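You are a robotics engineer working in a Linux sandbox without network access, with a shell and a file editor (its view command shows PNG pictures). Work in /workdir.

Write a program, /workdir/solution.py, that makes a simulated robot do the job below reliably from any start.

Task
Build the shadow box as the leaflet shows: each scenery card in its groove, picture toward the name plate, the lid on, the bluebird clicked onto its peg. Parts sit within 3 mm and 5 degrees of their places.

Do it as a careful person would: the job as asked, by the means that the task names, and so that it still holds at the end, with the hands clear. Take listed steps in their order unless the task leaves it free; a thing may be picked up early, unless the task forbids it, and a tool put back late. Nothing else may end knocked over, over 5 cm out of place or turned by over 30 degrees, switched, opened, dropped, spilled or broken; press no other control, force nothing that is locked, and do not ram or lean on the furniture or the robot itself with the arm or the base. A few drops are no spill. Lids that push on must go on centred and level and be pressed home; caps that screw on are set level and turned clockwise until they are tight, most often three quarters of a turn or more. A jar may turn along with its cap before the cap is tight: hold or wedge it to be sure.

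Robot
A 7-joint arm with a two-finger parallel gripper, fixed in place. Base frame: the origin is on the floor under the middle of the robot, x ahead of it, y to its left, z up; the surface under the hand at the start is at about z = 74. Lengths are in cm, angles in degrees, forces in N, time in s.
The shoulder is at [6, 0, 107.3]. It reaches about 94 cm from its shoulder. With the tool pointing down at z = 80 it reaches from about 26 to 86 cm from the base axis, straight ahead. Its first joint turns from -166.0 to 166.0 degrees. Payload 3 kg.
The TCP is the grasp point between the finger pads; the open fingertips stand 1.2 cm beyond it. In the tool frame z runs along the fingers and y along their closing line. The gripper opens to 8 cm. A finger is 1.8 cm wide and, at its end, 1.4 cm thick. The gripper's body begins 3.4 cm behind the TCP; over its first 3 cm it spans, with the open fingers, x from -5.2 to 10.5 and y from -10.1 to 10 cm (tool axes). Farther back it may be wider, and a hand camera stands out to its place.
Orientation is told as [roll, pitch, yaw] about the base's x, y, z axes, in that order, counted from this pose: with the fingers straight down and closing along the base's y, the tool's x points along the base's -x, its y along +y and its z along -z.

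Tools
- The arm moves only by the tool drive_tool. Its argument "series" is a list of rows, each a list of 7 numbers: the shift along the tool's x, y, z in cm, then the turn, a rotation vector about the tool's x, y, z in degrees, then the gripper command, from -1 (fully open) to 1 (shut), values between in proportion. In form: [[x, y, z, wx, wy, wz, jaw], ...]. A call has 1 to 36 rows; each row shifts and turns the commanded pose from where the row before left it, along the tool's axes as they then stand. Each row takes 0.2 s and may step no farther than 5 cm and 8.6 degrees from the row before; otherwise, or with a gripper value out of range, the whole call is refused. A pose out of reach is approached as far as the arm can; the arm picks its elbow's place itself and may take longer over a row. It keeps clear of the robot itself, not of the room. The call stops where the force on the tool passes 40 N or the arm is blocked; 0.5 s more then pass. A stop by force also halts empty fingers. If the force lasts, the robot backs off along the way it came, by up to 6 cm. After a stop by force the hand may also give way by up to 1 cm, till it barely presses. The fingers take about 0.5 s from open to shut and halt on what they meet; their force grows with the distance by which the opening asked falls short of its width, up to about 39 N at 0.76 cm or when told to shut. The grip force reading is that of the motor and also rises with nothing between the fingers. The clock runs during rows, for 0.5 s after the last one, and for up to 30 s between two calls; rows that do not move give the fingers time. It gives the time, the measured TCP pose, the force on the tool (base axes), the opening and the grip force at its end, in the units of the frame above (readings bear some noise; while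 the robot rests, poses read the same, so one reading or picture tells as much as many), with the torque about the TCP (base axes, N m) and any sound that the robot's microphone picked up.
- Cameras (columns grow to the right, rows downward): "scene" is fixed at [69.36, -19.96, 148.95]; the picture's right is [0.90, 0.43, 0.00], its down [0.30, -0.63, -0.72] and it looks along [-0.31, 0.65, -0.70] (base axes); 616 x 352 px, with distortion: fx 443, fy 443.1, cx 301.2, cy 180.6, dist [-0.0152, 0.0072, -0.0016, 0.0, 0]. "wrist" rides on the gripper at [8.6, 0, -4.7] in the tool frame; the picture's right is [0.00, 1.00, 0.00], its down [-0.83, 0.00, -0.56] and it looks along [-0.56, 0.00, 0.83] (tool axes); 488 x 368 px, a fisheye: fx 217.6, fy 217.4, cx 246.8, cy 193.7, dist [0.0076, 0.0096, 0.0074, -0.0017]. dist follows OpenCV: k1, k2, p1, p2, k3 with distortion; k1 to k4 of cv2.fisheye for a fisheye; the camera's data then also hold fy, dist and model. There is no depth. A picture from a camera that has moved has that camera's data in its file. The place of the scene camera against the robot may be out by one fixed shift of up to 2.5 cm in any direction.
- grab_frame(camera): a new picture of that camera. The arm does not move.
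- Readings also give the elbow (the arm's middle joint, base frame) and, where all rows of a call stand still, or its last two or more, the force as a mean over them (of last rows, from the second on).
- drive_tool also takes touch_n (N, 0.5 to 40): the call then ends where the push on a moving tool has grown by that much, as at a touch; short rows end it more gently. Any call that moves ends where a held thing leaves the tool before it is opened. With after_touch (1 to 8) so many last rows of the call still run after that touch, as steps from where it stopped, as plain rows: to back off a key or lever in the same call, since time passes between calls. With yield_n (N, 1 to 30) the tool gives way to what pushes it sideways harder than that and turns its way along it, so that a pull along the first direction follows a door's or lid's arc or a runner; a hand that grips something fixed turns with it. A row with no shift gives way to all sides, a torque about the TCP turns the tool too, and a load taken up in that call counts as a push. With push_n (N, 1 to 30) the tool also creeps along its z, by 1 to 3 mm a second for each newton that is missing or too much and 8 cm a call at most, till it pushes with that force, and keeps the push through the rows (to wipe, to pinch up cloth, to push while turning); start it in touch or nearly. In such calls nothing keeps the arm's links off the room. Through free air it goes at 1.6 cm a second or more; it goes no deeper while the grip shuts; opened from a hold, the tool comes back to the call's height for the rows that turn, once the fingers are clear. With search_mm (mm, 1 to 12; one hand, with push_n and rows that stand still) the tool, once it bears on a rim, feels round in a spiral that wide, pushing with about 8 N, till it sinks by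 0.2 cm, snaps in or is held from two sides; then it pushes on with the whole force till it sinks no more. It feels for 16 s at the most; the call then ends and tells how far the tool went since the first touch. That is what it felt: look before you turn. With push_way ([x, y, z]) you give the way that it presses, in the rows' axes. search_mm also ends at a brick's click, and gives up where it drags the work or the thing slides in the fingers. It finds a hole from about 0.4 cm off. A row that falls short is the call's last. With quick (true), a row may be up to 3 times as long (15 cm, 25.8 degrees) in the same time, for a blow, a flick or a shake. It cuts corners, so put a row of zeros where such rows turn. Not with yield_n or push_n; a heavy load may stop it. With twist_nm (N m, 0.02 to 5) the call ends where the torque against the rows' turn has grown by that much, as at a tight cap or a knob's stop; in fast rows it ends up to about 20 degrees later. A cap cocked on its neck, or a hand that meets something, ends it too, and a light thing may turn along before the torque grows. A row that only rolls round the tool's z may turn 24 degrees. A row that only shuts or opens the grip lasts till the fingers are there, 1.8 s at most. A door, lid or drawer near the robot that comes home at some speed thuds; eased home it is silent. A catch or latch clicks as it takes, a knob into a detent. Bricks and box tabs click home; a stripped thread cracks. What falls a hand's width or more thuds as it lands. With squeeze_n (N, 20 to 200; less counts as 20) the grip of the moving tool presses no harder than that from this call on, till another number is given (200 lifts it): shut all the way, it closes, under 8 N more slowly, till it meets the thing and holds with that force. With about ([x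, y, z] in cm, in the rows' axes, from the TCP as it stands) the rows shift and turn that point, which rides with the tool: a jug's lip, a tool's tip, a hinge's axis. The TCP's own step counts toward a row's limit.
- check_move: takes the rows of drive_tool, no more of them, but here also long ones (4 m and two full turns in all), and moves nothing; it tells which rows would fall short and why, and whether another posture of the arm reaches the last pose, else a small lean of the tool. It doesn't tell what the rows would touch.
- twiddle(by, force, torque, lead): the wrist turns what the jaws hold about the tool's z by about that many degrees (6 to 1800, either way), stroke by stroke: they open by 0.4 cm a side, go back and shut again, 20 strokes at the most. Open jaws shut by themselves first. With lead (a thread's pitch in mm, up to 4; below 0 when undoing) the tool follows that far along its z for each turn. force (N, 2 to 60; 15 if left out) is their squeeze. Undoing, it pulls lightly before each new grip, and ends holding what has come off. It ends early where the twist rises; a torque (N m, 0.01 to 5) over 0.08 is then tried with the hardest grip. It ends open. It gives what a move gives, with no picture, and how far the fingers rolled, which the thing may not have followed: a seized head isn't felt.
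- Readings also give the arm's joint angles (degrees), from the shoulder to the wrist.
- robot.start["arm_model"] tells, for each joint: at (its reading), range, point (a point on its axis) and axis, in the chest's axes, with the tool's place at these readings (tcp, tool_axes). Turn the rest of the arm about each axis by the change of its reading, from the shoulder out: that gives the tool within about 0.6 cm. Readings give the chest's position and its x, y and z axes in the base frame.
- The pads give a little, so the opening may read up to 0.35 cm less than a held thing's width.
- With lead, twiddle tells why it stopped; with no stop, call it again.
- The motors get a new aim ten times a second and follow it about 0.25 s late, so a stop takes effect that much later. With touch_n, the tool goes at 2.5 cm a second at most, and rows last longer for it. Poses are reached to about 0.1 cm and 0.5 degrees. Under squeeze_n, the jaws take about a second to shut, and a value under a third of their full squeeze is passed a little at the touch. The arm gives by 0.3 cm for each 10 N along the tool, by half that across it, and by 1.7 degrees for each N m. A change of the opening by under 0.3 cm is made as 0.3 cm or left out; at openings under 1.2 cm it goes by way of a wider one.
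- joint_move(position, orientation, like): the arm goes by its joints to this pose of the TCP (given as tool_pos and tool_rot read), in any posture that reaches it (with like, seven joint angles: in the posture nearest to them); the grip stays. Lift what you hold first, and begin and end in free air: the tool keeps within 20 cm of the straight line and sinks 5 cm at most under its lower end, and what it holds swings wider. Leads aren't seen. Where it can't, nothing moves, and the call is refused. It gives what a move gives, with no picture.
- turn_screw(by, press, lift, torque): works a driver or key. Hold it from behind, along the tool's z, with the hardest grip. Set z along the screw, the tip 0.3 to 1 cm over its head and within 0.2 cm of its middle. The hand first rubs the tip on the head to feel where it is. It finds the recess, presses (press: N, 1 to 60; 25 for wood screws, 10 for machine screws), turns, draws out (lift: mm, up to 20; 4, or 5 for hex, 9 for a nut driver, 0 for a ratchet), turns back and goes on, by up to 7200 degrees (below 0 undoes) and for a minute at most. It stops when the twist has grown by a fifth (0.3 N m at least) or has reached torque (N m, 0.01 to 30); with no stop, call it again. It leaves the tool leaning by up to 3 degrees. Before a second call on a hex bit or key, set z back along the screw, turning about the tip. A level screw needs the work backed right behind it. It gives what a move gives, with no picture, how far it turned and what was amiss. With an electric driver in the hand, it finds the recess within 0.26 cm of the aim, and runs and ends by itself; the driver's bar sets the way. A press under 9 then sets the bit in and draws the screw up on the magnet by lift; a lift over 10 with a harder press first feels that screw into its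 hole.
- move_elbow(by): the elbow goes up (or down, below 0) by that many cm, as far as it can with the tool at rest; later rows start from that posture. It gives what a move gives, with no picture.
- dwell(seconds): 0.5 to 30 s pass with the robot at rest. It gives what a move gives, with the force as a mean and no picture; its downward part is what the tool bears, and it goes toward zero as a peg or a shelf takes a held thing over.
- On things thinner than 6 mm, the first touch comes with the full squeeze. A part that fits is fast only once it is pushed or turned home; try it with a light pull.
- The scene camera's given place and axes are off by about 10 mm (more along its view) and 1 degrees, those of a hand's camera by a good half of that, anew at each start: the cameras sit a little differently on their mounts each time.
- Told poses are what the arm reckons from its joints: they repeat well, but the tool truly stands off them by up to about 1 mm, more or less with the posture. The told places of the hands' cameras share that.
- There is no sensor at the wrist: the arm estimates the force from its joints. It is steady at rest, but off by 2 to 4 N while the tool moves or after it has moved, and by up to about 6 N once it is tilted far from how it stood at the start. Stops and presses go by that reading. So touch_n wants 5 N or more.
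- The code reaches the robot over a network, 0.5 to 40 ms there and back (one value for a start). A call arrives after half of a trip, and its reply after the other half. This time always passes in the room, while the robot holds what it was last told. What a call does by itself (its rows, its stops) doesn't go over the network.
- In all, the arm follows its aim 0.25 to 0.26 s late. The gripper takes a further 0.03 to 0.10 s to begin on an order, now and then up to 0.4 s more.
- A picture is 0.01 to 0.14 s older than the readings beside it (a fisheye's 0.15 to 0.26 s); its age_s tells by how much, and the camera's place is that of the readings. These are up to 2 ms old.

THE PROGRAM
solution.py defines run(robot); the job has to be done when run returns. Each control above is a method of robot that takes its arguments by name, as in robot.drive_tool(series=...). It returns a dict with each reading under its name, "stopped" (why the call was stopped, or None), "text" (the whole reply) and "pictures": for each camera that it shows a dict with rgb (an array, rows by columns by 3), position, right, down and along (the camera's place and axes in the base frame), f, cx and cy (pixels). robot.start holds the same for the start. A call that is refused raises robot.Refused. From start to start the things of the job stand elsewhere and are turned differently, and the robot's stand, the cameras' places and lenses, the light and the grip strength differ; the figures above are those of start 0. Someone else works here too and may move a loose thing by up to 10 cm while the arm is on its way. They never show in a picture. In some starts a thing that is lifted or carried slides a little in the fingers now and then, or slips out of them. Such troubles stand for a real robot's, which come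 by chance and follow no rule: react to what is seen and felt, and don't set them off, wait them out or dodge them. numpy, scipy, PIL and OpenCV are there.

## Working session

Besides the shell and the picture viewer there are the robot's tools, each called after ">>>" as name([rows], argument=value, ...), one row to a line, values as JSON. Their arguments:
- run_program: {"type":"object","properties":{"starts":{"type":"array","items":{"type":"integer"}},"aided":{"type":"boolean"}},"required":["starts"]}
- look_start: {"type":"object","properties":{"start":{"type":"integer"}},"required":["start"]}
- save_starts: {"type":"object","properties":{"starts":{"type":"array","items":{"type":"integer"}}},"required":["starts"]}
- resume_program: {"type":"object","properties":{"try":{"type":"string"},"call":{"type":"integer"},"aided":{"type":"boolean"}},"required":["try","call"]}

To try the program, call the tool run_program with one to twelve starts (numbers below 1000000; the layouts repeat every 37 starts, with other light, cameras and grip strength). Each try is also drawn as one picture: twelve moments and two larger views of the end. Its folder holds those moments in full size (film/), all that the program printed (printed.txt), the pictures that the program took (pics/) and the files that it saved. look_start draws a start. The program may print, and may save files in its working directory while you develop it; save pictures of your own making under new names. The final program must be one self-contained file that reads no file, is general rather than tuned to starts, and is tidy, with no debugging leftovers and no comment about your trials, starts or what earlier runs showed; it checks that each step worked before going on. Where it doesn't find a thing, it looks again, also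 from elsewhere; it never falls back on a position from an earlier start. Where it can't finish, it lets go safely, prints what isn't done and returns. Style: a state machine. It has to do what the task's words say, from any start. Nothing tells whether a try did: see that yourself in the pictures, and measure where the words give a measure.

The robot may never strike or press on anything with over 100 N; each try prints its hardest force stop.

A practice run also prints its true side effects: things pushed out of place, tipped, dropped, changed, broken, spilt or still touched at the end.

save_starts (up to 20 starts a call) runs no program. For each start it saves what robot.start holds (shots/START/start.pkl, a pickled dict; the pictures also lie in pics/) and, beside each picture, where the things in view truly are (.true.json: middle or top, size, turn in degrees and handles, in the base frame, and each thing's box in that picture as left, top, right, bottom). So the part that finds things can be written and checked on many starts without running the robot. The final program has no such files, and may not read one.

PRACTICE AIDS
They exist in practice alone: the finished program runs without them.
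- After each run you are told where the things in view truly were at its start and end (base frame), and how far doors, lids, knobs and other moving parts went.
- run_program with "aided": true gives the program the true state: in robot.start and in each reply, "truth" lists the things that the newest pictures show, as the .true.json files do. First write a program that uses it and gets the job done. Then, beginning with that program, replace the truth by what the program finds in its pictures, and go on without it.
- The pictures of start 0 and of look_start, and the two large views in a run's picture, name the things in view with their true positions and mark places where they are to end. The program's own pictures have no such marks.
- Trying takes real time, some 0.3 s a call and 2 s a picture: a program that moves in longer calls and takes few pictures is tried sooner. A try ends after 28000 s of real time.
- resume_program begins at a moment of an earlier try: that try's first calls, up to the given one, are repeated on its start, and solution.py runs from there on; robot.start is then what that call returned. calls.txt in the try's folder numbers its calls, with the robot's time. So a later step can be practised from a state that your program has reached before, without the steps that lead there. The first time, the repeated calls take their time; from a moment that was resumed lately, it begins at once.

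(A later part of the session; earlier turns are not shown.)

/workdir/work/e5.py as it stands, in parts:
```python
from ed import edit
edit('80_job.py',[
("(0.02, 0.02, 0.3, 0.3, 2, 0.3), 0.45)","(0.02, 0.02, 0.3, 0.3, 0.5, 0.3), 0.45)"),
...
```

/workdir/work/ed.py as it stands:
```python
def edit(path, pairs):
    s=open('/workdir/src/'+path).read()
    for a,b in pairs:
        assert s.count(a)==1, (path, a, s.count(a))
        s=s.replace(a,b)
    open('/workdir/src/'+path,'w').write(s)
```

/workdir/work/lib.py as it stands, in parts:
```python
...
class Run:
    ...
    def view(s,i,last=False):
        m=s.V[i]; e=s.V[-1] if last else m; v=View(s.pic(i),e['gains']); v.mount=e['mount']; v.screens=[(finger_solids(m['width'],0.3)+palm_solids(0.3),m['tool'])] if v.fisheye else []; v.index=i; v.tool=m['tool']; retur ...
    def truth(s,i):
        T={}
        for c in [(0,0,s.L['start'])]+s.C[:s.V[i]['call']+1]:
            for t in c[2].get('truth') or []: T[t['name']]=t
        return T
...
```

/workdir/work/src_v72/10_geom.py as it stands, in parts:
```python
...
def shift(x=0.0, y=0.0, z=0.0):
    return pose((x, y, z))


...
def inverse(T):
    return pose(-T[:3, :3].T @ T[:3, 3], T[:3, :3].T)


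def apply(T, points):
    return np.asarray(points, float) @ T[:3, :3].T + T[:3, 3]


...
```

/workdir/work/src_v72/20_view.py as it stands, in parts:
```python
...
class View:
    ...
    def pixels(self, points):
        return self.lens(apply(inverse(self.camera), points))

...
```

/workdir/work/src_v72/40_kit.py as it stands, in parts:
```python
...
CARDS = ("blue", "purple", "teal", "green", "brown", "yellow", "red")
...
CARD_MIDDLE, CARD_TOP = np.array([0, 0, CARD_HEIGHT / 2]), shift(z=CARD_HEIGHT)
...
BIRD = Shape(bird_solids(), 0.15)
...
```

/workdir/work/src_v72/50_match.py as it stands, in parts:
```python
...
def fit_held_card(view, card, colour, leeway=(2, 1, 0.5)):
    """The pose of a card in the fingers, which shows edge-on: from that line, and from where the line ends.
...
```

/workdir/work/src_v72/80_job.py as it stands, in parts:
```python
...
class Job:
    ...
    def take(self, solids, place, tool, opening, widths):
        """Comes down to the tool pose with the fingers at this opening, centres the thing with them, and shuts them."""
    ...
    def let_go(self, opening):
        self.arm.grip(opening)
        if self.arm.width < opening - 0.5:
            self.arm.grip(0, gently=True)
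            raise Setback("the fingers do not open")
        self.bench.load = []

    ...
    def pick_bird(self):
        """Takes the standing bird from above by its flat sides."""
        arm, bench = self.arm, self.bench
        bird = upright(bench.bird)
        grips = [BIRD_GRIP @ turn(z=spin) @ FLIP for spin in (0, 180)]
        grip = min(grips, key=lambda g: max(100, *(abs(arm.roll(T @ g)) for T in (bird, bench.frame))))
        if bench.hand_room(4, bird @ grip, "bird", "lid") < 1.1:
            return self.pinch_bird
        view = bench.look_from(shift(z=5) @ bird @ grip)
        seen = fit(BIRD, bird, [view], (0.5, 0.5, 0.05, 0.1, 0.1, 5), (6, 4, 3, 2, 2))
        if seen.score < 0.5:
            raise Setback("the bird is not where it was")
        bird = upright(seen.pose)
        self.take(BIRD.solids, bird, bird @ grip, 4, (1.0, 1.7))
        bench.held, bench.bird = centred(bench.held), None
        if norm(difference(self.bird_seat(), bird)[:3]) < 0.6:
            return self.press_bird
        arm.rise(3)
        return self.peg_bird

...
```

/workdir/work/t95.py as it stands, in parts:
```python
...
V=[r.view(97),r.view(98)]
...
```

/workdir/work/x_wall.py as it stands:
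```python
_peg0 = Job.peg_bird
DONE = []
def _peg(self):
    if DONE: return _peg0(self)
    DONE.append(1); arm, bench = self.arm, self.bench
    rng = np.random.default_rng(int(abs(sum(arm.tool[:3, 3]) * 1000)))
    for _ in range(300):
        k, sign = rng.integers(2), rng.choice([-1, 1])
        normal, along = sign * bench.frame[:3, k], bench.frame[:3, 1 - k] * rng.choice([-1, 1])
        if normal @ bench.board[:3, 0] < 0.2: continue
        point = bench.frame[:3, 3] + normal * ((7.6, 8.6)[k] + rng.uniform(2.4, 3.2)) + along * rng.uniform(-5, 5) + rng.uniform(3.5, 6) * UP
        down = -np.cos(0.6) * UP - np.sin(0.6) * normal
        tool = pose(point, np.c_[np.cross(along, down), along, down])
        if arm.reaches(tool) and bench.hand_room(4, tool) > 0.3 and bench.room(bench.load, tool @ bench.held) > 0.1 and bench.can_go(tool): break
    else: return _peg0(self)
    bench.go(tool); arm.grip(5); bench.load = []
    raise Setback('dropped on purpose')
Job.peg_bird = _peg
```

```bash
cd /workdir; grep -n "^def " src/50_match.py; sed -n '/^def fit_held_card/,/^def search_/p' src/50_match.py | head -70; grep -h "HELD" runs/06[57]*/trace.txt runs/070*/trace.txt | python3 -c "
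import sys,re,numpy as np
a=np.array([[float(x) for x in re.findall(r'-?\d+\.?\d*',l)] for l in sys.stdin if len(re.findall(r'-?\d+\.?\d*',l))==7])
print(len(a)); b=a[(a[:,2]>0.3)&(a[:,6]>.33)]; print(len(b)); print(b[:30])"; grep -c "HELD" runs/067_start3025/trace.txt; grep "HELD" runs/067_start3025/trace.txt | head -8
```

```text
8:def match_edges(view, shape, place, reach, screens):
49:def fit(shape, start, views, leeway, reaches=(5, 3, 2, 2), screens=(), mount_leeway=None):
102:def correlate(image, kernel):
106:def peaks(scores, plan, yaws, count, apart):
117:def search_board(views):
140:def search_outline(shape, level, views, area, half_length, half_width, count, screens=()):
164:def best_of(sightings):
168:def line_at(view, pixels, colour, breadth=1.0):
176:def line_end(view, card, colour, corners, inward):
189:def fit_held_card(view, card, colour, leeway=(2, 1, 0.5)):
214:def fit_knocked_card(view, card, colour):
228:def card_evidence(view, colour, board, screens):
246:def search_table_edge(views, board, screens):
261:def search_card(colour, views, board, spot, screens):
301:def facing(card, eye):
306:def right_way_round(colour, card, before, views, screens):
333:def fit_loose_card(colour, start, before, views, screens):
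def fit_held_card(view, card, colour, leeway=(2, 1, 0.5)):
    """The pose of a card in the fingers, which shows edge-on: from that line, and from where the line ends.

    leeway holds how far it may have shifted, slid down and turned about the pads.
    """
    def fit_line(start):
        return fit(HELD_CARD_SHAPES[colour], start, [view], (0.01, 0.15, 0.01, 1, 0.01, 1), (4, 3, 2))

    def moved(x):
        return card @ shift(x[0], 0, CARD_HEIGHT + x[1]) @ turn(y=x[2]) @ shift(z=-CARD_HEIGHT)

    def misses(x):
        rows = [view.pixels(apply(moved(x), corner))[1] - view.pixels(apply(card, end))[1]
                for corner, end in zip(corners, ends) if end is not None]
        return [*rows, *x / leeway]

    card, slides = fit_line(card).pose, np.arange(-2.5, 2.51, 0.02)
    side = np.sign(apply(inverse(card), view.eye)[0])
    half = CARD_WIDTH / 2 - 0.08  # the very tip of the line is too faint to show
    corners = np.array([(side * half, 0, 0), (-side * half, 0, CARD_HEIGHT)])
    ends = (line_end(view, card, colour, corners[0] + grid(slides, 0, 0), UP),
            line_end(view, card, colour, corners[1] + grid(0, 0, slides), np.array([side, 0, 0])))
    return fit_line(moved(least_squares(misses, np.zeros(3)).x))


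def fit_knocked_card(view, card, colour):
    """The same for a card that may have turned far about the pads."""
    side = np.sign(apply(inverse(card), view.eye)[0])
    pixels = view.pixels(apply(card, grid(side * np.arange(2, 13, 0.25), 0, 0)))
    present = np.maximum(*(line_at(view, pixels, colour, breadth)[1] for breadth in (1, 2.5))) - 0.5

    def merit(seen):
        end = view.pixels(apply(seen.pose, card_solid(colour).corners))[:, 1].min()
        return 0.3 * seen.score + np.mean(present * np.sign(pixels[:, 1] - end))

    return max((fit_held_card(view, card @ CARD_TOP @ turn(y=angle) @ inverse(CARD_TOP), colour, (0.1, 1, 12))
                for angle in range(-40, 41, 5)), key=merit)


def card_evidence(view, colour, board, screens):
    """A picture of 1 where this card shows and -1 where it does not.

    A card's back is as pale as the frame, the leaflet and the room, so it counts for less in front of those.
    """
    bench = np.min([unlikeness(view.rgb, c) for c in (MAT, TABLE, WOOD, WALNUT)], axis=0)
    front = np.min([unlikeness(view.rgb, np.multiply(CARD_COLOURS[colour], light) + sheen)
                    for light, sheen in ((1, 0), (1.4, 0), (1.4, 45))], axis=0)
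    front, back = (np.clip(12 * (np.minimum(bench, most) - unlike), -1, 1)
                   for unlike, most in ((front, 0.45), (unlikeness(view.rgb, CARD_BACK_LIT), 0.2)))
    rows, columns = front.shape
    ground = view.on_level(grid(np.arange(0, columns, 3), np.arange(0, rows, 3), 0)[:, :2], board[2, 3])
    plain = view.shows(ground, screens) & np.all(np.abs(apply(inverse(board), ground)[:, :2]) < (50, 19), axis=1)
    plain = cv2.erode(np.uint8(plain).reshape(-1, len(front[0, ::3])), np.ones((3, 3)))
    plain = cv2.resize(plain, (columns, rows), interpolation=cv2.INTER_NEAREST)
    return np.float32(np.maximum(front, np.minimum(back, 0.2 + plain)))


def search_table_edge(views, board, screens):
279
14
[[ 1.000e-01  1.000e-02  4.200e-01  2.000e-02  1.000e-02  0.000e+00
   7.600e-01]
 [ 9.000e-02  1.000e-02  4.000e-01  3.000e-02  1.000e-02  2.000e-02
   7.900e-01]
 [-4.000e-02 -0.000e+00  5.700e-01  1.000e-01  1.000e-02 -2.000e-01
   7.300e-01]
 [ 1.800e-01 -7.000e-02  1.010e+00 -1.100e-01  2.000e-02  2.200e-01
   6.700e-01]
 [ 2.100e-01  1.000e-02  1.060e+00  3.000e-02  2.000e-02 -3.400e-01
   7.500e-01]
 [-2.830e+00  3.000e-02  8.200e-01 -6.000e-02  1.639e+01  3.000e-02
   3.800e-01]
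 [-2.250e+00  1.000e-02  5.400e-01 -5.000e-02  1.295e+01  1.300e-01
   3.800e-01]
 [ 1.970e+00 -1.000e-02  2.130e+00 -9.000e-02 -1.127e+01  4.700e-01
   3.400e-01]
 [-2.370e+00  0.000e+00  3.500e-01 -9.000e-02  1.371e+01 -2.900e-01
   6.600e-01]
 [ 2.160e+00 -2.000e-02  3.500e-01  1.000e-02 -1.244e+01  2.600e-01
   8.600e-01]
 [ 2.100e-01  2.000e-02  1.180e+00 -1.000e-02  2.000e-02 -4.100e-01
   6.900e-01]
 [-2.390e+00 -1.000e-02  3.500e-01  6.000e-02  2.000e-02 -9.000e-02
   8.800e-01]
 [ 7.000e-02 -7.000e-02  3.100e-01 -1.000e-02  1.000e-02 -1.000e-02
   7.200e-01]
 [-2.900e-01 -1.000e-02  3.500e-01  1.000e-02  1.000e-02 -1.100e-01
   7.800e-01]]
62
   HELD [ 0.11 -0.02  0.09  0.01  0.   -0.03] 0.98
   HELD [ 0.03 -0.02 -0.07 -0.02 -0.    0.  ] 0.99
   HELD [ 0.11 -0.02  0.05 -0.   -0.   -0.01] 0.96
   HELD [ 0.12 -0.01 -0.01  0.06 -0.   -0.03] 0.99
   HELD [ 0.18 -0.07  1.01 -0.11  0.02  0.22] 0.67
   HELD [-3.92 -0.08 -0.75 -0.69 22.84 -0.07] 0.5
   HELD [-2.94 -0.08 -0.98 -0.69 16.92 -0.1 ] 0.51
   HELD [-1.94 -0.07 -1.15 -0.64 11.09 -0.12] 0.49
```

```bash
cd /workdir; sed -n 168,188p src/50_match.py; cat > work/t106.py <<'E'
from t35 import *
import cv2
r=Run('067_start3025'); tiles=[]
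for i,colour in ((29,'green'),(33,'brown'),(44,'yellow')):
    v=r.view(i); V=r.V[i]
    if V['held'] is None: print(i,V['where']); continue
    card=V['tool']@V['held']; t=[x for x in r.truth(i) if colour in x['name']] if isinstance(r.truth(i),list) else r.truth(i)
    print(i,V['where'],apply(card,CARD_MIDDLE).round(2),[ (k,x) for k,x in t.items() if colour in k] if isinstance(t,dict) else t)
    im=np.ascontiguousarray(np.clip(v.rgb,0,255).astype(np.uint8)); im=cv2.resize(im,None,fx=3,fy=3,interpolation=cv2.INTER_CUBIC)
    for p in v.pixels(apply(card,np.array([(s*6.5,0,z) for s in (-1,1) for z in (0,10)]))): cv2.circle(im,(int(p[0]*3+1)+25,int(p[1]*3+1)),4,(255,0,255),-1)
    tiles.append(im[:,560:930])
cv2.imwrite('/workdir/work/a.png',np.hstack(tiles)[...,::-1])
E
cd work; python3 t106.py | cut -c1-330
```

```text
def line_at(view, pixels, colour, breadth=1.0):
    """The colour at these pixels, and how clearly (0 to 1) the line of a card that shows edge-on runs through them."""
    across = view.sample(pixels[..., None, :] + breadth * grid((-6, -2, -1, 0, 1, 2, 6), 0, 0)[:, :2])
    unlike = np.minimum(*(unlikeness(across, np.multiply(CARD_COLOURS[colour], light)) for light in (1, 0.4)))
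    contrast = np.minimum(unlike[..., 0], unlike[..., -1]) - unlike[..., 1:-1].min(-1)
    return across[..., 1:-1, :].mean(-2), np.clip(contrast / 0.15, 0, 1)


def line_end(view, card, colour, corners, inward):
    """Of these places for a corner of a card that shows edge-on, the one at which its line ends; or None."""
    middle = corners[len(corners) // 2]
    scale = norm(np.diff(view.pixels(apply(card, [middle, middle + 0.1 * inward])), axis=0)) / 0.1
    pixels = view.pixels(apply(card, corners[:, None] + np.arange(-5.5, 6)[:, None] / scale * inward))
    line, present = line_at(view, pixels, colour)
    clear = present[:, 7:].mean(1) - present[:, :5].mean(1)
    rough = np.argmax(clear - 0.05 * np.linalg.norm(corners - middle, axis=1))
    step = np.linalg.norm(line[:, 6:8].mean(1) - line[:, 4:6].mean(1), axis=-1)
    near = np.linalg.norm(pixels[:, 6] - pixels[rough, 6], axis=1) < 3
    return corners[np.argmax(step * near)] if clear[rough] > 0.4 else None


29 slot_card [43.62 32.58 93.98] [('green scenery card', {'name': 'green scenery card', 'centre': [43.6, 32.6, 93.9], 'size': [13.0, 0.2, 10.0], 'yaw': -128.0, 'tilt': 8, 'foot_top_z': [88.1, 99.7]})]
33 slot_card [44.47 37.49 94.62] [('brown scenery card', {'name': 'brown scenery card', 'centre': [44.4, 37.5, 94.6], 'size': [13.0, 0.2, 10.0], 'yaw': -128.0, 'tilt': 0, 'foot_top_z': [89.6, 99.6]})]
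44 slot_card [42.66 39.08 94.72] [('yellow scenery card', {'name': 'yellow scenery card', 'centre': [42.6, 39.1, 94.6], 'size': [13.0, 0.2, 10.0], 'yaw': -128.0, 'tilt': 0, 'foot_top_z': [89.6, 99.6]})]
```

View /workdir/work/a.png

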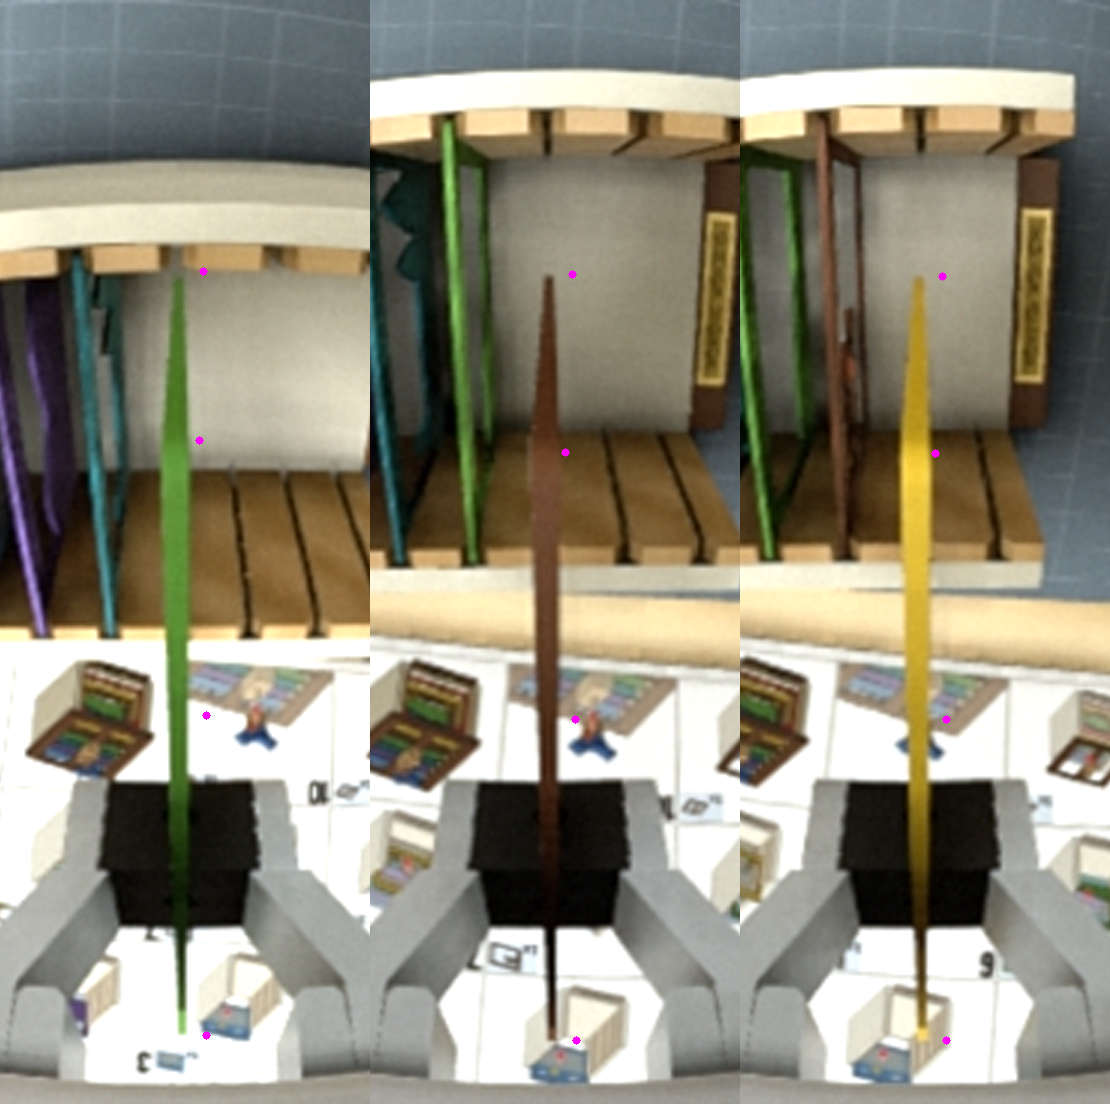

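```bash
cd /workdir; cat > work/t107.py <<'E'
from t35 import *
import glob,os,pickle
if not os.path.exists('/tmp/heldcases.pkl'):
    cases=[]
    for d in sorted(glob.glob('/workdir/runs/06[57]_start*')+glob.glob('/workdir/runs/070_start*')+glob.glob('/workdir/runs/05[25]_start*')+glob.glob('/workdir/runs/037_start*')):
        try: r=Run(d.split('/')[-1])
        except Exception: continue
        S=r.L['states']
        for k,(name,c,blob) in enumerate(S[:-1]):
            if name!='slot_card': continue
            snap=pickle.loads(blob)
            if snap['job'].get('knocked'): continue
            idx=[i for i,v in enumerate(r.V) if c<=v['call']<S[k+1][1] and v['where'].startswith('slot_card')]
            if not idx: continue
            i=idx[0]; V=r.V[i]; colour=next(x for x in CARDS if x not in V['placed'] and x not in snap['job'].get('postponed',()))
            t=r.truth(i) or {}; t=t.get(colour+' scenery card')
            if not t: continue
            v=r.view(i); v.screens=[]
            cases.append((d.split('/')[-1],i,colour,v,V['tool']@V['held'],np.array(t['centre']),t['tilt']))
    pickle.dump(cases,open('/tmp/heldcases.pkl','wb'))
cases=pickle.load(open('/tmp/heldcases.pkl','rb')); E=[]
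for n,i,colour,v,card,true,tilt in cases:
    s=fit_held_card(v,card,colour); est=s.pose if s.score>.33 else card
    e=apply(inverse(est),true)-CARD_MIDDLE; m=apply(inverse(card),true)-CARD_MIDDLE; E.append(e)
    if abs(e[2])>.3 or abs(e[0])>.3 or abs(m[2])>.4: print(n[:3],n[9:],i,colour,'true move x %.2f z %.2f'%(m[0],m[2]),'err x %.2f z %.2f'%(e[0],e[2]),'score %.2f'%s.score,tilt)
E=np.abs(E); print(len(E),np.percentile(E[:,0],[50,95,99]).round(2),np.percentile(E[:,2],[50,95,99]).round(2))
E
cd work; timeout 570 python3 t107.py; ls -la /tmp/heldcases.pkl
```

```text
Traceback (most recent call last):
  File "/workdir/work/t107.py", line 15, in <module>
    i=idx[0]; V=r.V[i]; colour=next(x for x in CARDS if x not in V['placed'] and x not in snap['job'].get('postponed',()))
                               ~~~~^^^^^^^^^^^^^^^^^^^^^^^^^^^^^^^^^^^^^^^^^^^^^^^^^^^^^^^^^^^^^^^^^^^^^^^^^^^^^^^^^^^^^^^
StopIteration
ls: cannot access '/tmp/heldcases.pkl': No such file or directory
```

```bash
cd /workdir/work; python3 - <<'E'
s=open('t107.py').read()
s=s.replace("colour=next(x for x in CARDS if x not in V['placed'] and x not in snap['job'].get('postponed',()))","colour=snap['load']")
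open('t107.py','w').write(s)
E
timeout 570 python3 t107.py; ls -la /tmp/heldcases.pkl
```

```text
037 18 33 brown true move x -0.07 z -0.13 err x -0.13 z -0.35 score 0.68 0
037 22 59 red true move x 0.21 z 0.43 err x -0.22 z 0.17 score 0.56 3
037 24 39 yellow true move x -0.09 z -0.45 err x -0.09 z -0.07 score 0.98 0
037 28 13 blue true move x 0.04 z -0.10 err x -0.00 z 0.31 score 0.70 1
037 31 48 brown true move x 0.22 z -1.28 err x -0.16 z 0.03 score 0.82 2
052 2064 28 green true move x 0.08 z -1.25 err x -0.02 z -0.36 score 0.50 1
055 18 18 blue true move x 0.01 z -0.12 err x -0.09 z -0.41 score 0.68 0
065 3015 33 brown true move x 0.10 z -0.19 err x 0.00 z -0.61 score 0.76 0
065 3015 43 red true move x 0.10 z -0.12 err x 0.01 z -0.52 score 0.79 0
065 3021 38 yellow true move x -0.08 z -1.01 err x -0.01 z -0.02 score 0.67 0
067 3025 33 brown true move x 0.03 z -0.02 err x -0.15 z -1.04 score 0.67 0
067 3025 44 yellow true move x 0.02 z -0.12 err x -0.19 z -1.18 score 0.75 0
067 3025 50 yellow true move x 0.07 z -0.03 err x -0.13 z -1.21 score 0.69 0
067 3025 56 yellow true move x -2.94 z 0.01 err x -0.56 z -0.34 score 0.88 0
067 3026 23 teal true move x 0.15 z -0.04 err x -0.04 z -0.31 score 0.82 0
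067 3026 33 brown true move x 0.01 z -0.82 err x -0.07 z 0.03 score 0.86 0
067 3028 38 yellow true move x -0.01 z -0.09 err x -0.07 z -0.36 score 0.60 0
067 3035 36 green true move x 0.07 z -1.42 err x 0.03 z -0.10 score 0.68 0
070 3040 13 blue true move x 0.02 z -1.38 err x -0.05 z -0.11 score 0.84 0
369 [0.05 0.14 0.18] [0.05 0.23 0.55]
-rw-r--r-- 1 agent agent 795509047 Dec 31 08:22 /tmp/heldcases.pkl
```

```bash
cd /workdir; python3 - <<'E'
import sys; sys.path.insert(0,'/workdir/work')
from ed import edit
edit('50_match.py',[
('''def fit_held_card(view, card, colour, leeway=(2, 1, 0.5)):''','''def fit_held_card(view, card, colour, leeway=(2, 1, 0.5), most_up=0.2):'''),
('''    leeway holds how far it may have shifted, slid down and turned about the pads.
''','''    leeway holds how far it may have shifted, slid and turned about the pads. Of itself it only slides down,
    so an upper corner that seems to have risen by more than most_up is something in the background.
'''),
('''for corner, end in zip(corners, ends) if end is not None]''','''for corner, end in zip(corners, ends) if end is not None and end[2] - corner[2] < most_up]'''),
('''colour, (0.1, 1, 12))''','''colour, (0.1, 1, 12), 3)'''),
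])
E
work/build.sh; awk 'length>120' src/*.py; cd work; timeout 570 python3 t107.py
```

```text
2593 solution.py
037 22 59 red true move x 0.21 z 0.43 err x -0.22 z 0.17 score 0.56 3
037 24 39 yellow true move x -0.09 z -0.45 err x -0.09 z -0.07 score 0.98 0
037 28 13 blue true move x 0.04 z -0.10 err x -0.00 z 0.31 score 0.70 1
037 31 48 brown true move x 0.22 z -1.28 err x -0.16 z 0.03 score 0.82 2
052 2064 28 green true move x 0.08 z -1.25 err x -0.02 z -0.36 score 0.50 1
065 3019 33 brown true move x 0.00 z 0.36 err x 0.14 z 0.36 score 0.75 2
065 3021 38 yellow true move x -0.08 z -1.01 err x -0.01 z -0.02 score 0.67 0
067 3025 56 yellow true move x -2.94 z 0.01 err x -0.51 z -0.18 score 0.89 0
067 3026 33 brown true move x 0.01 z -0.82 err x -0.07 z 0.03 score 0.86 0
067 3035 36 green true move x 0.07 z -1.42 err x 0.03 z -0.10 score 0.68 0
070 3040 13 blue true move x 0.02 z -1.38 err x -0.05 z -0.11 score 0.84 0
369 [0.05 0.14 0.18] [0.05 0.2  0.29]
```

```bash
cd /workdir; grep -n "^==\|SETBACK" runs/070_start3037/trace.txt | cut -c1-120 | tail -38; grep -n "did not get hold" -B9 runs/070_start3037/trace.txt | grep -v "^--" | cut -c1-170 | head -34
```

```text
588:== [27] slot_card yellow @224
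601:== [28] check_card yellow @233
604:== [29] pick_card red @235
619:== [30] slot_card red @246
632:== [31] check_card red @255
635:== [32] pick_lid lid @257
646:== [33] seat_lid lid @267
666:== [34] find_bird bird @278
674:== [35] pinch_bird bird @283
684:== [36] set_down_bird bird @292
692:!! SETBACK set_down_bird bird stopped in row 22: the held thing left the tool; the commanded pose is now the measure
694:== [37] recover bird @295
707:== [38] find_bird bird @305
719:== [39] tip_bird bird @310
724:== [40] find_bird bird @314
732:== [41] pinch_bird bird @319
742:== [42] set_down_bird bird @328
754:== [43] find_bird bird @335
762:== [44] pick_bird bird @340
771:!! SETBACK pick_bird bird the fingers did not get hold
773:== [45] recover bird @348
785:== [46] find_bird bird @357
793:== [47] pick_bird bird @362
801:!! SETBACK pick_bird bird the fingers did not get hold
803:== [48] recover bird @369
815:== [49] find_bird bird @378
823:== [50] pick_bird bird @383
836:== [51] recover bird @394
847:== [52] peg_bird bird @402
866:!! SETBACK peg_bird bird the socket does not find the peg
868:== [53] recover bird @410
879:== [54] peg_bird bird @418
880:== [55] set_down_bird bird @418
891:== [56] find_bird bird @424
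899:== [57] pick_bird bird @429
908:== [58] peg_bird bird @437
925:== [59] press_bird bird @443
929:== [60] check_bird bird @446
762-== [44] pick_bird bird @340
763-#341 657s pick_bird 11r  p[62.23, 18.54, 82.21] r[0.0, -0.1, 15.7] F[0.8, 0.0, 0.7] w7.97 q7 -21.0  
764-  fit BIRD v[85] pick_bird at [62.2  18.56 74.67] yaw 15.46 lean 0.01 moved [ 0.04 -0.01  0.01 -0.01  0.01 -0.01] score 0.81 n 180
765-#343 658s take<pick_bird 4r  p[62.27, 18.59, 80.18] r[0.0, -0.1, 15.6] F[1.7, -0.7, 0.6] w3.97 q7 -22.6  
766-#344 660s feel<take<pick_bird 7r {'touch_n': 8.0} p[62.28, 18.63, 77.18] r[-0.1, -0.1, 15.7] F[0.8, 0.5, 1.2] w3.97 q7 -23.9  
767-#345 662s grip<take<pick_bird 7r {'squeeze_n': 20} p[62.18, 18.63, 77.15] r[-0.1, -0.1, 15.7] F[1.0, -0.5, 0.8] w1.98 q7 -24.0 stopped in row 5: the held thing left t
768-#346 664s grip<take<pick_bird 7r {'squeeze_n': 20} p[62.18, 18.64, 77.15] r[-0.1, -0.1, 15.7] F[0.8, -0.5, 0.7] w1.98 q7 -24.0  
769-#347 666s grip<shut_on<take 7r {'squeeze_n': 20} p[62.18, 18.64, 77.15] r[-0.1, -0.1, 15.7] F[0.8, -0.5, 1.0] w2.01 q7 -24.0  
770-#348 668s grip<shut_on<take 5r {'squeeze_n': 200} p[62.18, 18.63, 77.15] r[-0.1, -0.1, 15.7] F[0.8, -0.5, 0.9] w4.0 q7 -24.0  
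771:!! SETBACK pick_bird bird the fingers did not get hold
772:bird: the fingers did not get hold
792-  fit BIRD v[89, 90] fit_bird<look_at_bird<search_bird at [62.24 18.81 74.42] yaw -2.17 lean 0.81 moved [-0.    0.02 -0.    0.21  0.44  0.75] score 0.87 n 463
793-== [47] pick_bird bird @362
794-#363 700s pick_bird 18r  p[62.26, 18.87, 81.96] r[-0.1, 0.0, 178.1] F[1.2, 0.0, 1.3] w8.0 q7 -173.0  
795-  fit BIRD v[91] pick_bird at [62.08 18.75 74.51] yaw -2.48 lean 0.01 moved [-0.15 -0.07  0.09 -0.01  0.01 -0.35] score 0.66 n 234
796-#365 701s take<pick_bird 4r  p[62.1, 18.73, 79.99] r[-0.1, 0.1, 177.6] F[0.2, -0.2, 0.7] w4.0 q7 -173.3  
797-#366 703s feel<take<pick_bird 6r {'touch_n': 8.0} p[62.11, 18.71, 77.0] r[-0.1, 0.0, 177.6] F[0.0, -0.5, 1.5] w4.0 q7 -174.1  
798-#367 706s grip<take<pick_bird 7r {'squeeze_n': 20} p[62.11, 18.7, 77.0] r[-0.1, 0.0, 177.6] F[0.0, -0.5, 1.4] w2.08 q7 -174.1  
799-#368 708s grip<shut_on<take 7r {'squeeze_n': 20} p[62.11, 18.7, 77.0] r[-0.1, 0.0, 177.6] F[0.0, -0.5, 1.5] w2.08 q7 -174.1  
800-#369 709s grip<shut_on<take 5r {'squeeze_n': 200} p[62.11, 18.7, 77.01] r[-0.1, 0.0, 177.6] F[0.1, -0.5, 1.4] w4.0 q7 -174.1  
801:!! SETBACK pick_bird bird the fingers did not get hold
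802:bird: the fingers did not get hold
```

```bash
cd /workdir; sed -n '742,761p;785,792p;815,830p' runs/070_start3037/trace.txt | cut -c1-175 | grep -v check_move; sed -n 120,142p src/40_kit.py; cd work; python3 - <<'E'
from t35 import *
r=Run('070_start3037')
for i in range(83,96):
    t=(r.truth(i) or {}).get('wooden bluebird'); print(i,r.V[i]['where'][:24],t and (t['centre'],t['yaw'],t['tilt'],t['foot_top_z']), r.V[i]['board'][2,3].round(2))
print(apply(inverse(r.V[85]['board']),(62.2,18.56,75)))
E
```

```text
== [42] set_down_bird bird @328
  fit BIRD v[82] refit_load<set_down_bird at [64.81 14.87 80.02] yaw -97.43 lean 99.29 moved [ 0.08 -0.27 -0.09 -1.91 -1.13  0.39] score 0.72 n 233
  fit BIRD v[82] refit_load<set_down_bird at [64.99 14.89 79.43] yaw -98.95 lean 101.78 moved [ 0.03 -0.3   0.08 -4.63  1.68 -7.15] score 0.18 n 249
  fit BIRD v[82] refit_load<set_down_bird at [64.89 14.87 78.92] yaw -94.73 lean 105.05 moved [ 0.07 -0.38 -0.02 -7.53 -3.16 -3.39] score 0.24 n 263
  fit BIRD v[82] refit_load<set_down_bird at [65.   15.   77.33] yaw -107.12 lean 82.17 moved [-0.1   0.59  0.19 15.22  8.68  4.73] score 0.29 n 235
  fit BIRD v[82] refit_load<set_down_bird at [65.51 14.72 77.31] yaw -97.27 lean 89.84 moved [ 0.11 -0.05  0.66  7.59 -0.97 -4.01] score 0.20 n 270
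#331 635s set_down_bird 36r  p[63.05, 17.94, 97.22] r[35.8, 39.0, -21.0] F[1.0, -0.4, 0.7] w4.68 q7 6.8  
#332 638s set_down_bird 13r  p[62.23, 18.6, 81.12] r[-2.1, 59.3, -75.5] F[1.5, -1.3, 1.0] w4.68 q7 31.0  
#333 641s feel<set_down_bird 10r {'touch_n': 8.0} p[62.1, 18.68, 78.11] r[-2.1, 59.4, -75.4] F[0.3, -1.5, 1.0] w4.68 q7 29.4  
#334 642s grip<let_go<set_down_bird 5r {'squeeze_n': 200} p[62.09, 18.68, 78.11] r[-2.0, 59.4, -75.4] F[0.3, -1.6, 1.0] w7.47 q7 29.4  
#335 644s rise<set_down_bird 7r  p[62.14, 18.67, 83.13] r[-2.0, 59.3, -75.4] F[1.0, -1.1, 0.5] w7.47 q7 32.1  
== [43] find_bird bird @335
#337 649s look_at_bird<search_bird<find_bird 20r  p[61.59, 22.77, 92.46] r[-10.8, -10.5, -25.2] F[0.0, -0.4, 1.3] w7.97 q7 37.5  
#339 652s look_at_bird<search_bird<find_bird 13r  p[64.41, 15.67, 92.31] r[14.9, 0.0, 19.1] F[0.3, -1.0, 0.6] w7.97 q7 -33.2  
  fit BIRD v[83, 84] fit_bird<look_at_bird<search_bird at [62.16 18.56 74.66] yaw 15.48 lean 1.22 moved [-0.   -0.01 -0.   -0.14 -0.06 -0.07] score 0.81 n 592
  fit BIRD v[83, 84] fit_bird<look_at_bird<search_bird at [62.16 18.56 74.66] yaw 15.47 lean 1.20 moved [-0.   -0.   -0.   -0.1  -0.08  0.03] score 0.82 n 592
  fit BIRD v[83, 84] fit_bird<look_at_bird<search_bird at [62.16 18.56 74.66] yaw 15.49 lean 1.17 moved [-0.   -0.01 -0.   -0.12 -0.13 -0.02] score 0.81 n 592
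  fit BIRD v[83, 84] fit_bird<look_at_bird<search_bird at [62.16 18.56 74.66] yaw 15.47 lean 1.20 moved [ 0.01  0.   -0.01  0.06 -0.17  0.13] score 0.81 n 592
== [46] find_bird bird @357
#359 691s look_at_bird<search_bird<find_bird 20r  p[56.2, 21.0, 90.04] r[-0.2, 21.3, 152.8] F[-0.3, 0.0, 0.9] w8.0 q7 -102.7  
#361 694s look_at_bird<search_bird<find_bird 13r  p[59.0, 13.6, 90.72] r[-15.4, -14.7, 109.5] F[0.7, -0.6, 0.7] w8.0 q7 -134.5  
  fit BIRD v[89, 90] fit_bird<look_at_bird<search_bird at [62.24 18.81 74.42] yaw -2.16 lean 0.84 moved [-0.    0.01  0.    0.13  0.09  0.04] score 0.87 n 464
  fit BIRD v[89, 90] fit_bird<look_at_bird<search_bird at [62.24 18.81 74.42] yaw -2.13 lean 0.83 moved [-0.01  0.01 -0.    0.11  0.03 -0.05] score 0.88 n 463
  fit BIRD v[89, 90] fit_bird<look_at_bird<search_bird at [62.24 18.81 74.42] yaw -2.13 lean 0.84 moved [-0.    0.01  0.    0.09  0.   -0.08] score 0.88 n 463
  fit BIRD v[89, 90] fit_bird<look_at_bird<search_bird at [62.24 18.81 74.42] yaw -2.17 lean 0.81 moved [-0.    0.02 -0.    0.21  0.44  0.75] score 0.87 n 463
== [49] find_bird bird @378
#380 735s look_at_bird<search_bird<find_bird 23r  p[60.87, 13.46, 90.63] r[-0.1, -21.4, 62.2] F[0.6, 0.0, 0.6] w8.0 q7 -95.5  
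#382 738s look_at_bird<search_bird<find_bird 14r  p[61.59, 22.63, 90.72] r[-0.1, 15.1, 107.3] F[1.4, 0.0, 0.8] w8.0 q7 -92.6  
  fit BIRD v[95, 96] fit_bird<look_at_bird<search_bird at [62.21 18.63 74.53] yaw -2.21 lean 0.94 moved [-0.    0.01 -0.    0.14  0.06  0.03] score 0.86 n 607
  fit BIRD v[95, 96] fit_bird<look_at_bird<search_bird at [62.21 18.63 74.53] yaw -2.20 lean 0.95 moved [-0.    0.01 -0.01  0.13  0.17  0.09] score 0.86 n 607
  fit BIRD v[95, 96] fit_bird<look_at_bird<search_bird at [62.21 18.63 74.53] yaw -2.20 lean 0.94 moved [-0.    0.01  0.    0.1  -0.02 -0.04] score 0.86 n 607
  fit BIRD v[95, 96] fit_bird<look_at_bird<search_bird at [62.22 18.63 74.53] yaw -2.20 lean 0.94 moved [ 0.01 -0.   -0.05 -0.89  0.49  0.91] score 0.86 n 606
== [50] pick_bird bird @383
#384 744s pick_bird 19r  p[62.23, 18.66, 82.05] r[-0.2, 0.0, 177.7] F[0.4, 0.2, 0.7] w8.0 q7 -178.4  
  fit BIRD v[97] pick_bird at [62.17 18.67 74.62] yaw -2.31 lean 0.03 moved [-0.05  0.04  0.09 -0.01  0.02 -0.11] score 0.84 n 159
#386 745s take<pick_bird 4r  p[62.13, 18.58, 80.07] r[-0.2, 0.0, 177.7] F[0.4, -0.1, 1.4] w4.0 q7 -180.2  
#387 747s feel<take<pick_bird 6r {'touch_n': 8.0} p[62.24, 18.73, 77.22] r[-0.2, 0.0, 177.6] F[1.0, -0.7, 0.8] w4.0 q7 -181.1  
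#388 750s grip<take<pick_bird 7r {'squeeze_n': 20} p[62.24, 18.71, 77.22] r[0.2, 0.0, 177.7] F[0.2, -1.6, 1.4] w2.01 q7 -180.7  
#389 752s grip<shut_on<take 7r {'squeeze_n': 20} p[62.24, 18.71, 77.22] r[0.2, 0.0, 177.7] F[0.0, -1.8, 1.4] w1.4 q7 -180.7  
#390 754s grip<shut_on<take 5r {'squeeze_n': 200} p[62.24, 18.71, 77.22] r[0.2, 0.0, 177.7] F[0.0, -1.6, 1.4] w1.4 q7 -180.7  
BIRD_OUTLINE = [
    [(-2.48, 2.93), (-2.42, 3.22), (-2.25, 3.33), (-2.02, 3.25), (-1.15, 2.74), (-1.45, 2.33), (-2.3, 2.73)],
    [(-1.45, 2.33), (-1.15, 2.74), (0.2, 2.76), (1.7, 2.58), (1.58, 2.24), (1.4, 1.83), (1.15, 1.48),
     (0.8, 1.22), (-0.4, 1.2), (-0.8, 1.4), (-1.1, 1.68)],
    [(0.2, 2.76), (0.65, 3.43), (0.95, 3.65), (1.3, 3.69), (1.55, 3.58), (1.85, 3.25), (1.85, 2.8), (1.7, 2.58)],
    [(1.85, 3.25), (2.4, 3.0), (1.85, 2.8)],
]
BIRD_PATCHES = [
    (BIRD_WING, [(-1.38, 2.38), (-1.08, 2.7), (0.2, 2.74), (0.55, 2.55), (-0.55, 2.04), (-1.05, 2.08)]),
    (BIRD_BREAST, [(0.2, 1.85), (0.38, 2.3), (0.75, 2.55), (1.2, 2.57), (1.58, 2.32), (1.39, 1.84),
                   (1.14, 1.49), (0.79, 1.23), (0.45, 1.22), (0.26, 1.5)]),
]


def bird_solids():
    """Origin at the mouth of the socket; the beak points along x."""
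    half = BIRD_THICKNESS / 2
    solids = [cylinder(1.1, 0, 1.2, WOOD, 24)]
    solids += [Solid(outline, 1, -half, half, BIRD_BLUE) for outline in BIRD_OUTLINE]
    for colour, outline in BIRD_PATCHES:
        solids += [Solid(outline, 1, *sorted((s * (half - 0.002), s * (half + 0.002))), colour) for s in (-1, 1)]
    return solids

83 look_at_bird<search_bird ([62.2, 18.7, 76.7], 16.0, 0, [74.9, 78.5]) 74.65
84 look_at_bird<search_bird ([62.2, 18.7, 76.7], 16.0, 0, [74.9, 78.5]) 74.65
85 pick_bird ([62.2, 18.7, 76.7], 16.0, 0, [74.9, 78.5]) 74.65
86 overview<recover ([62.3, 18.7, 76.7], -2.0, 0, [74.9, 78.5]) 74.65
87 overview<recover ([62.3, 18.7, 76.7], -2.0, 0, [74.9, 78.5]) 74.65
88 overview<recover ([62.3, 18.7, 76.7], -2.0, 0, [74.9, 78.5]) 74.65
89 look_at_bird<search_bird ([62.3, 18.7, 76.7], -2.0, 0, [74.9, 78.5]) 74.61
90 look_at_bird<search_bird ([62.3, 18.7, 76.7], -2.0, 0, [74.9, 78.5]) 74.61
91 pick_bird ([62.3, 18.7, 76.7], -2.0, 0, [74.9, 78.5]) 74.61
92 overview<recover ([62.3, 18.7, 76.7], -2.0, 0, [74.9, 78.5]) 74.61
93 overview<recover ([62.3, 18.7, 76.7], -2.0, 0, [74.9, 78.5]) 74.61
94 overview<recover ([62.3, 18.7, 76.7], -2.0, 0, [74.9, 78.5]) 74.61
95 look_at_bird<search_bird ([62.3, 18.7, 76.7], -2.0, 0, [74.9, 78.5]) 74.56
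[31.42 -7.5   0.35]
```

```bash
cd /workdir; rm -f /tmp/heldcases.pkl; python3 - <<'E'
import sys; sys.path.insert(0,'/workdir/work')
from ed import edit
edit('80_job.py',[
('''        self.take(BIRD.solids, bird, bird @ grip, 4, (1.0, 1.7))
''','''        self.take(BIRD.solids, bird, bird @ grip, 4, (1.0, 2.3))
        if arm.width > 1.7:  # the fingertips have caught its round base
            self.let_go(4)
            self.take(BIRD.solids, bird, shift(z=0.4) @ bird @ grip, 4, (1.0, 1.7))
''')])
E
work/build.sh /workdir/work/x_wall.py; awk 'length>120' src/*.py; cp -r src work/src_v77
```

```text
2614 solution.py
```

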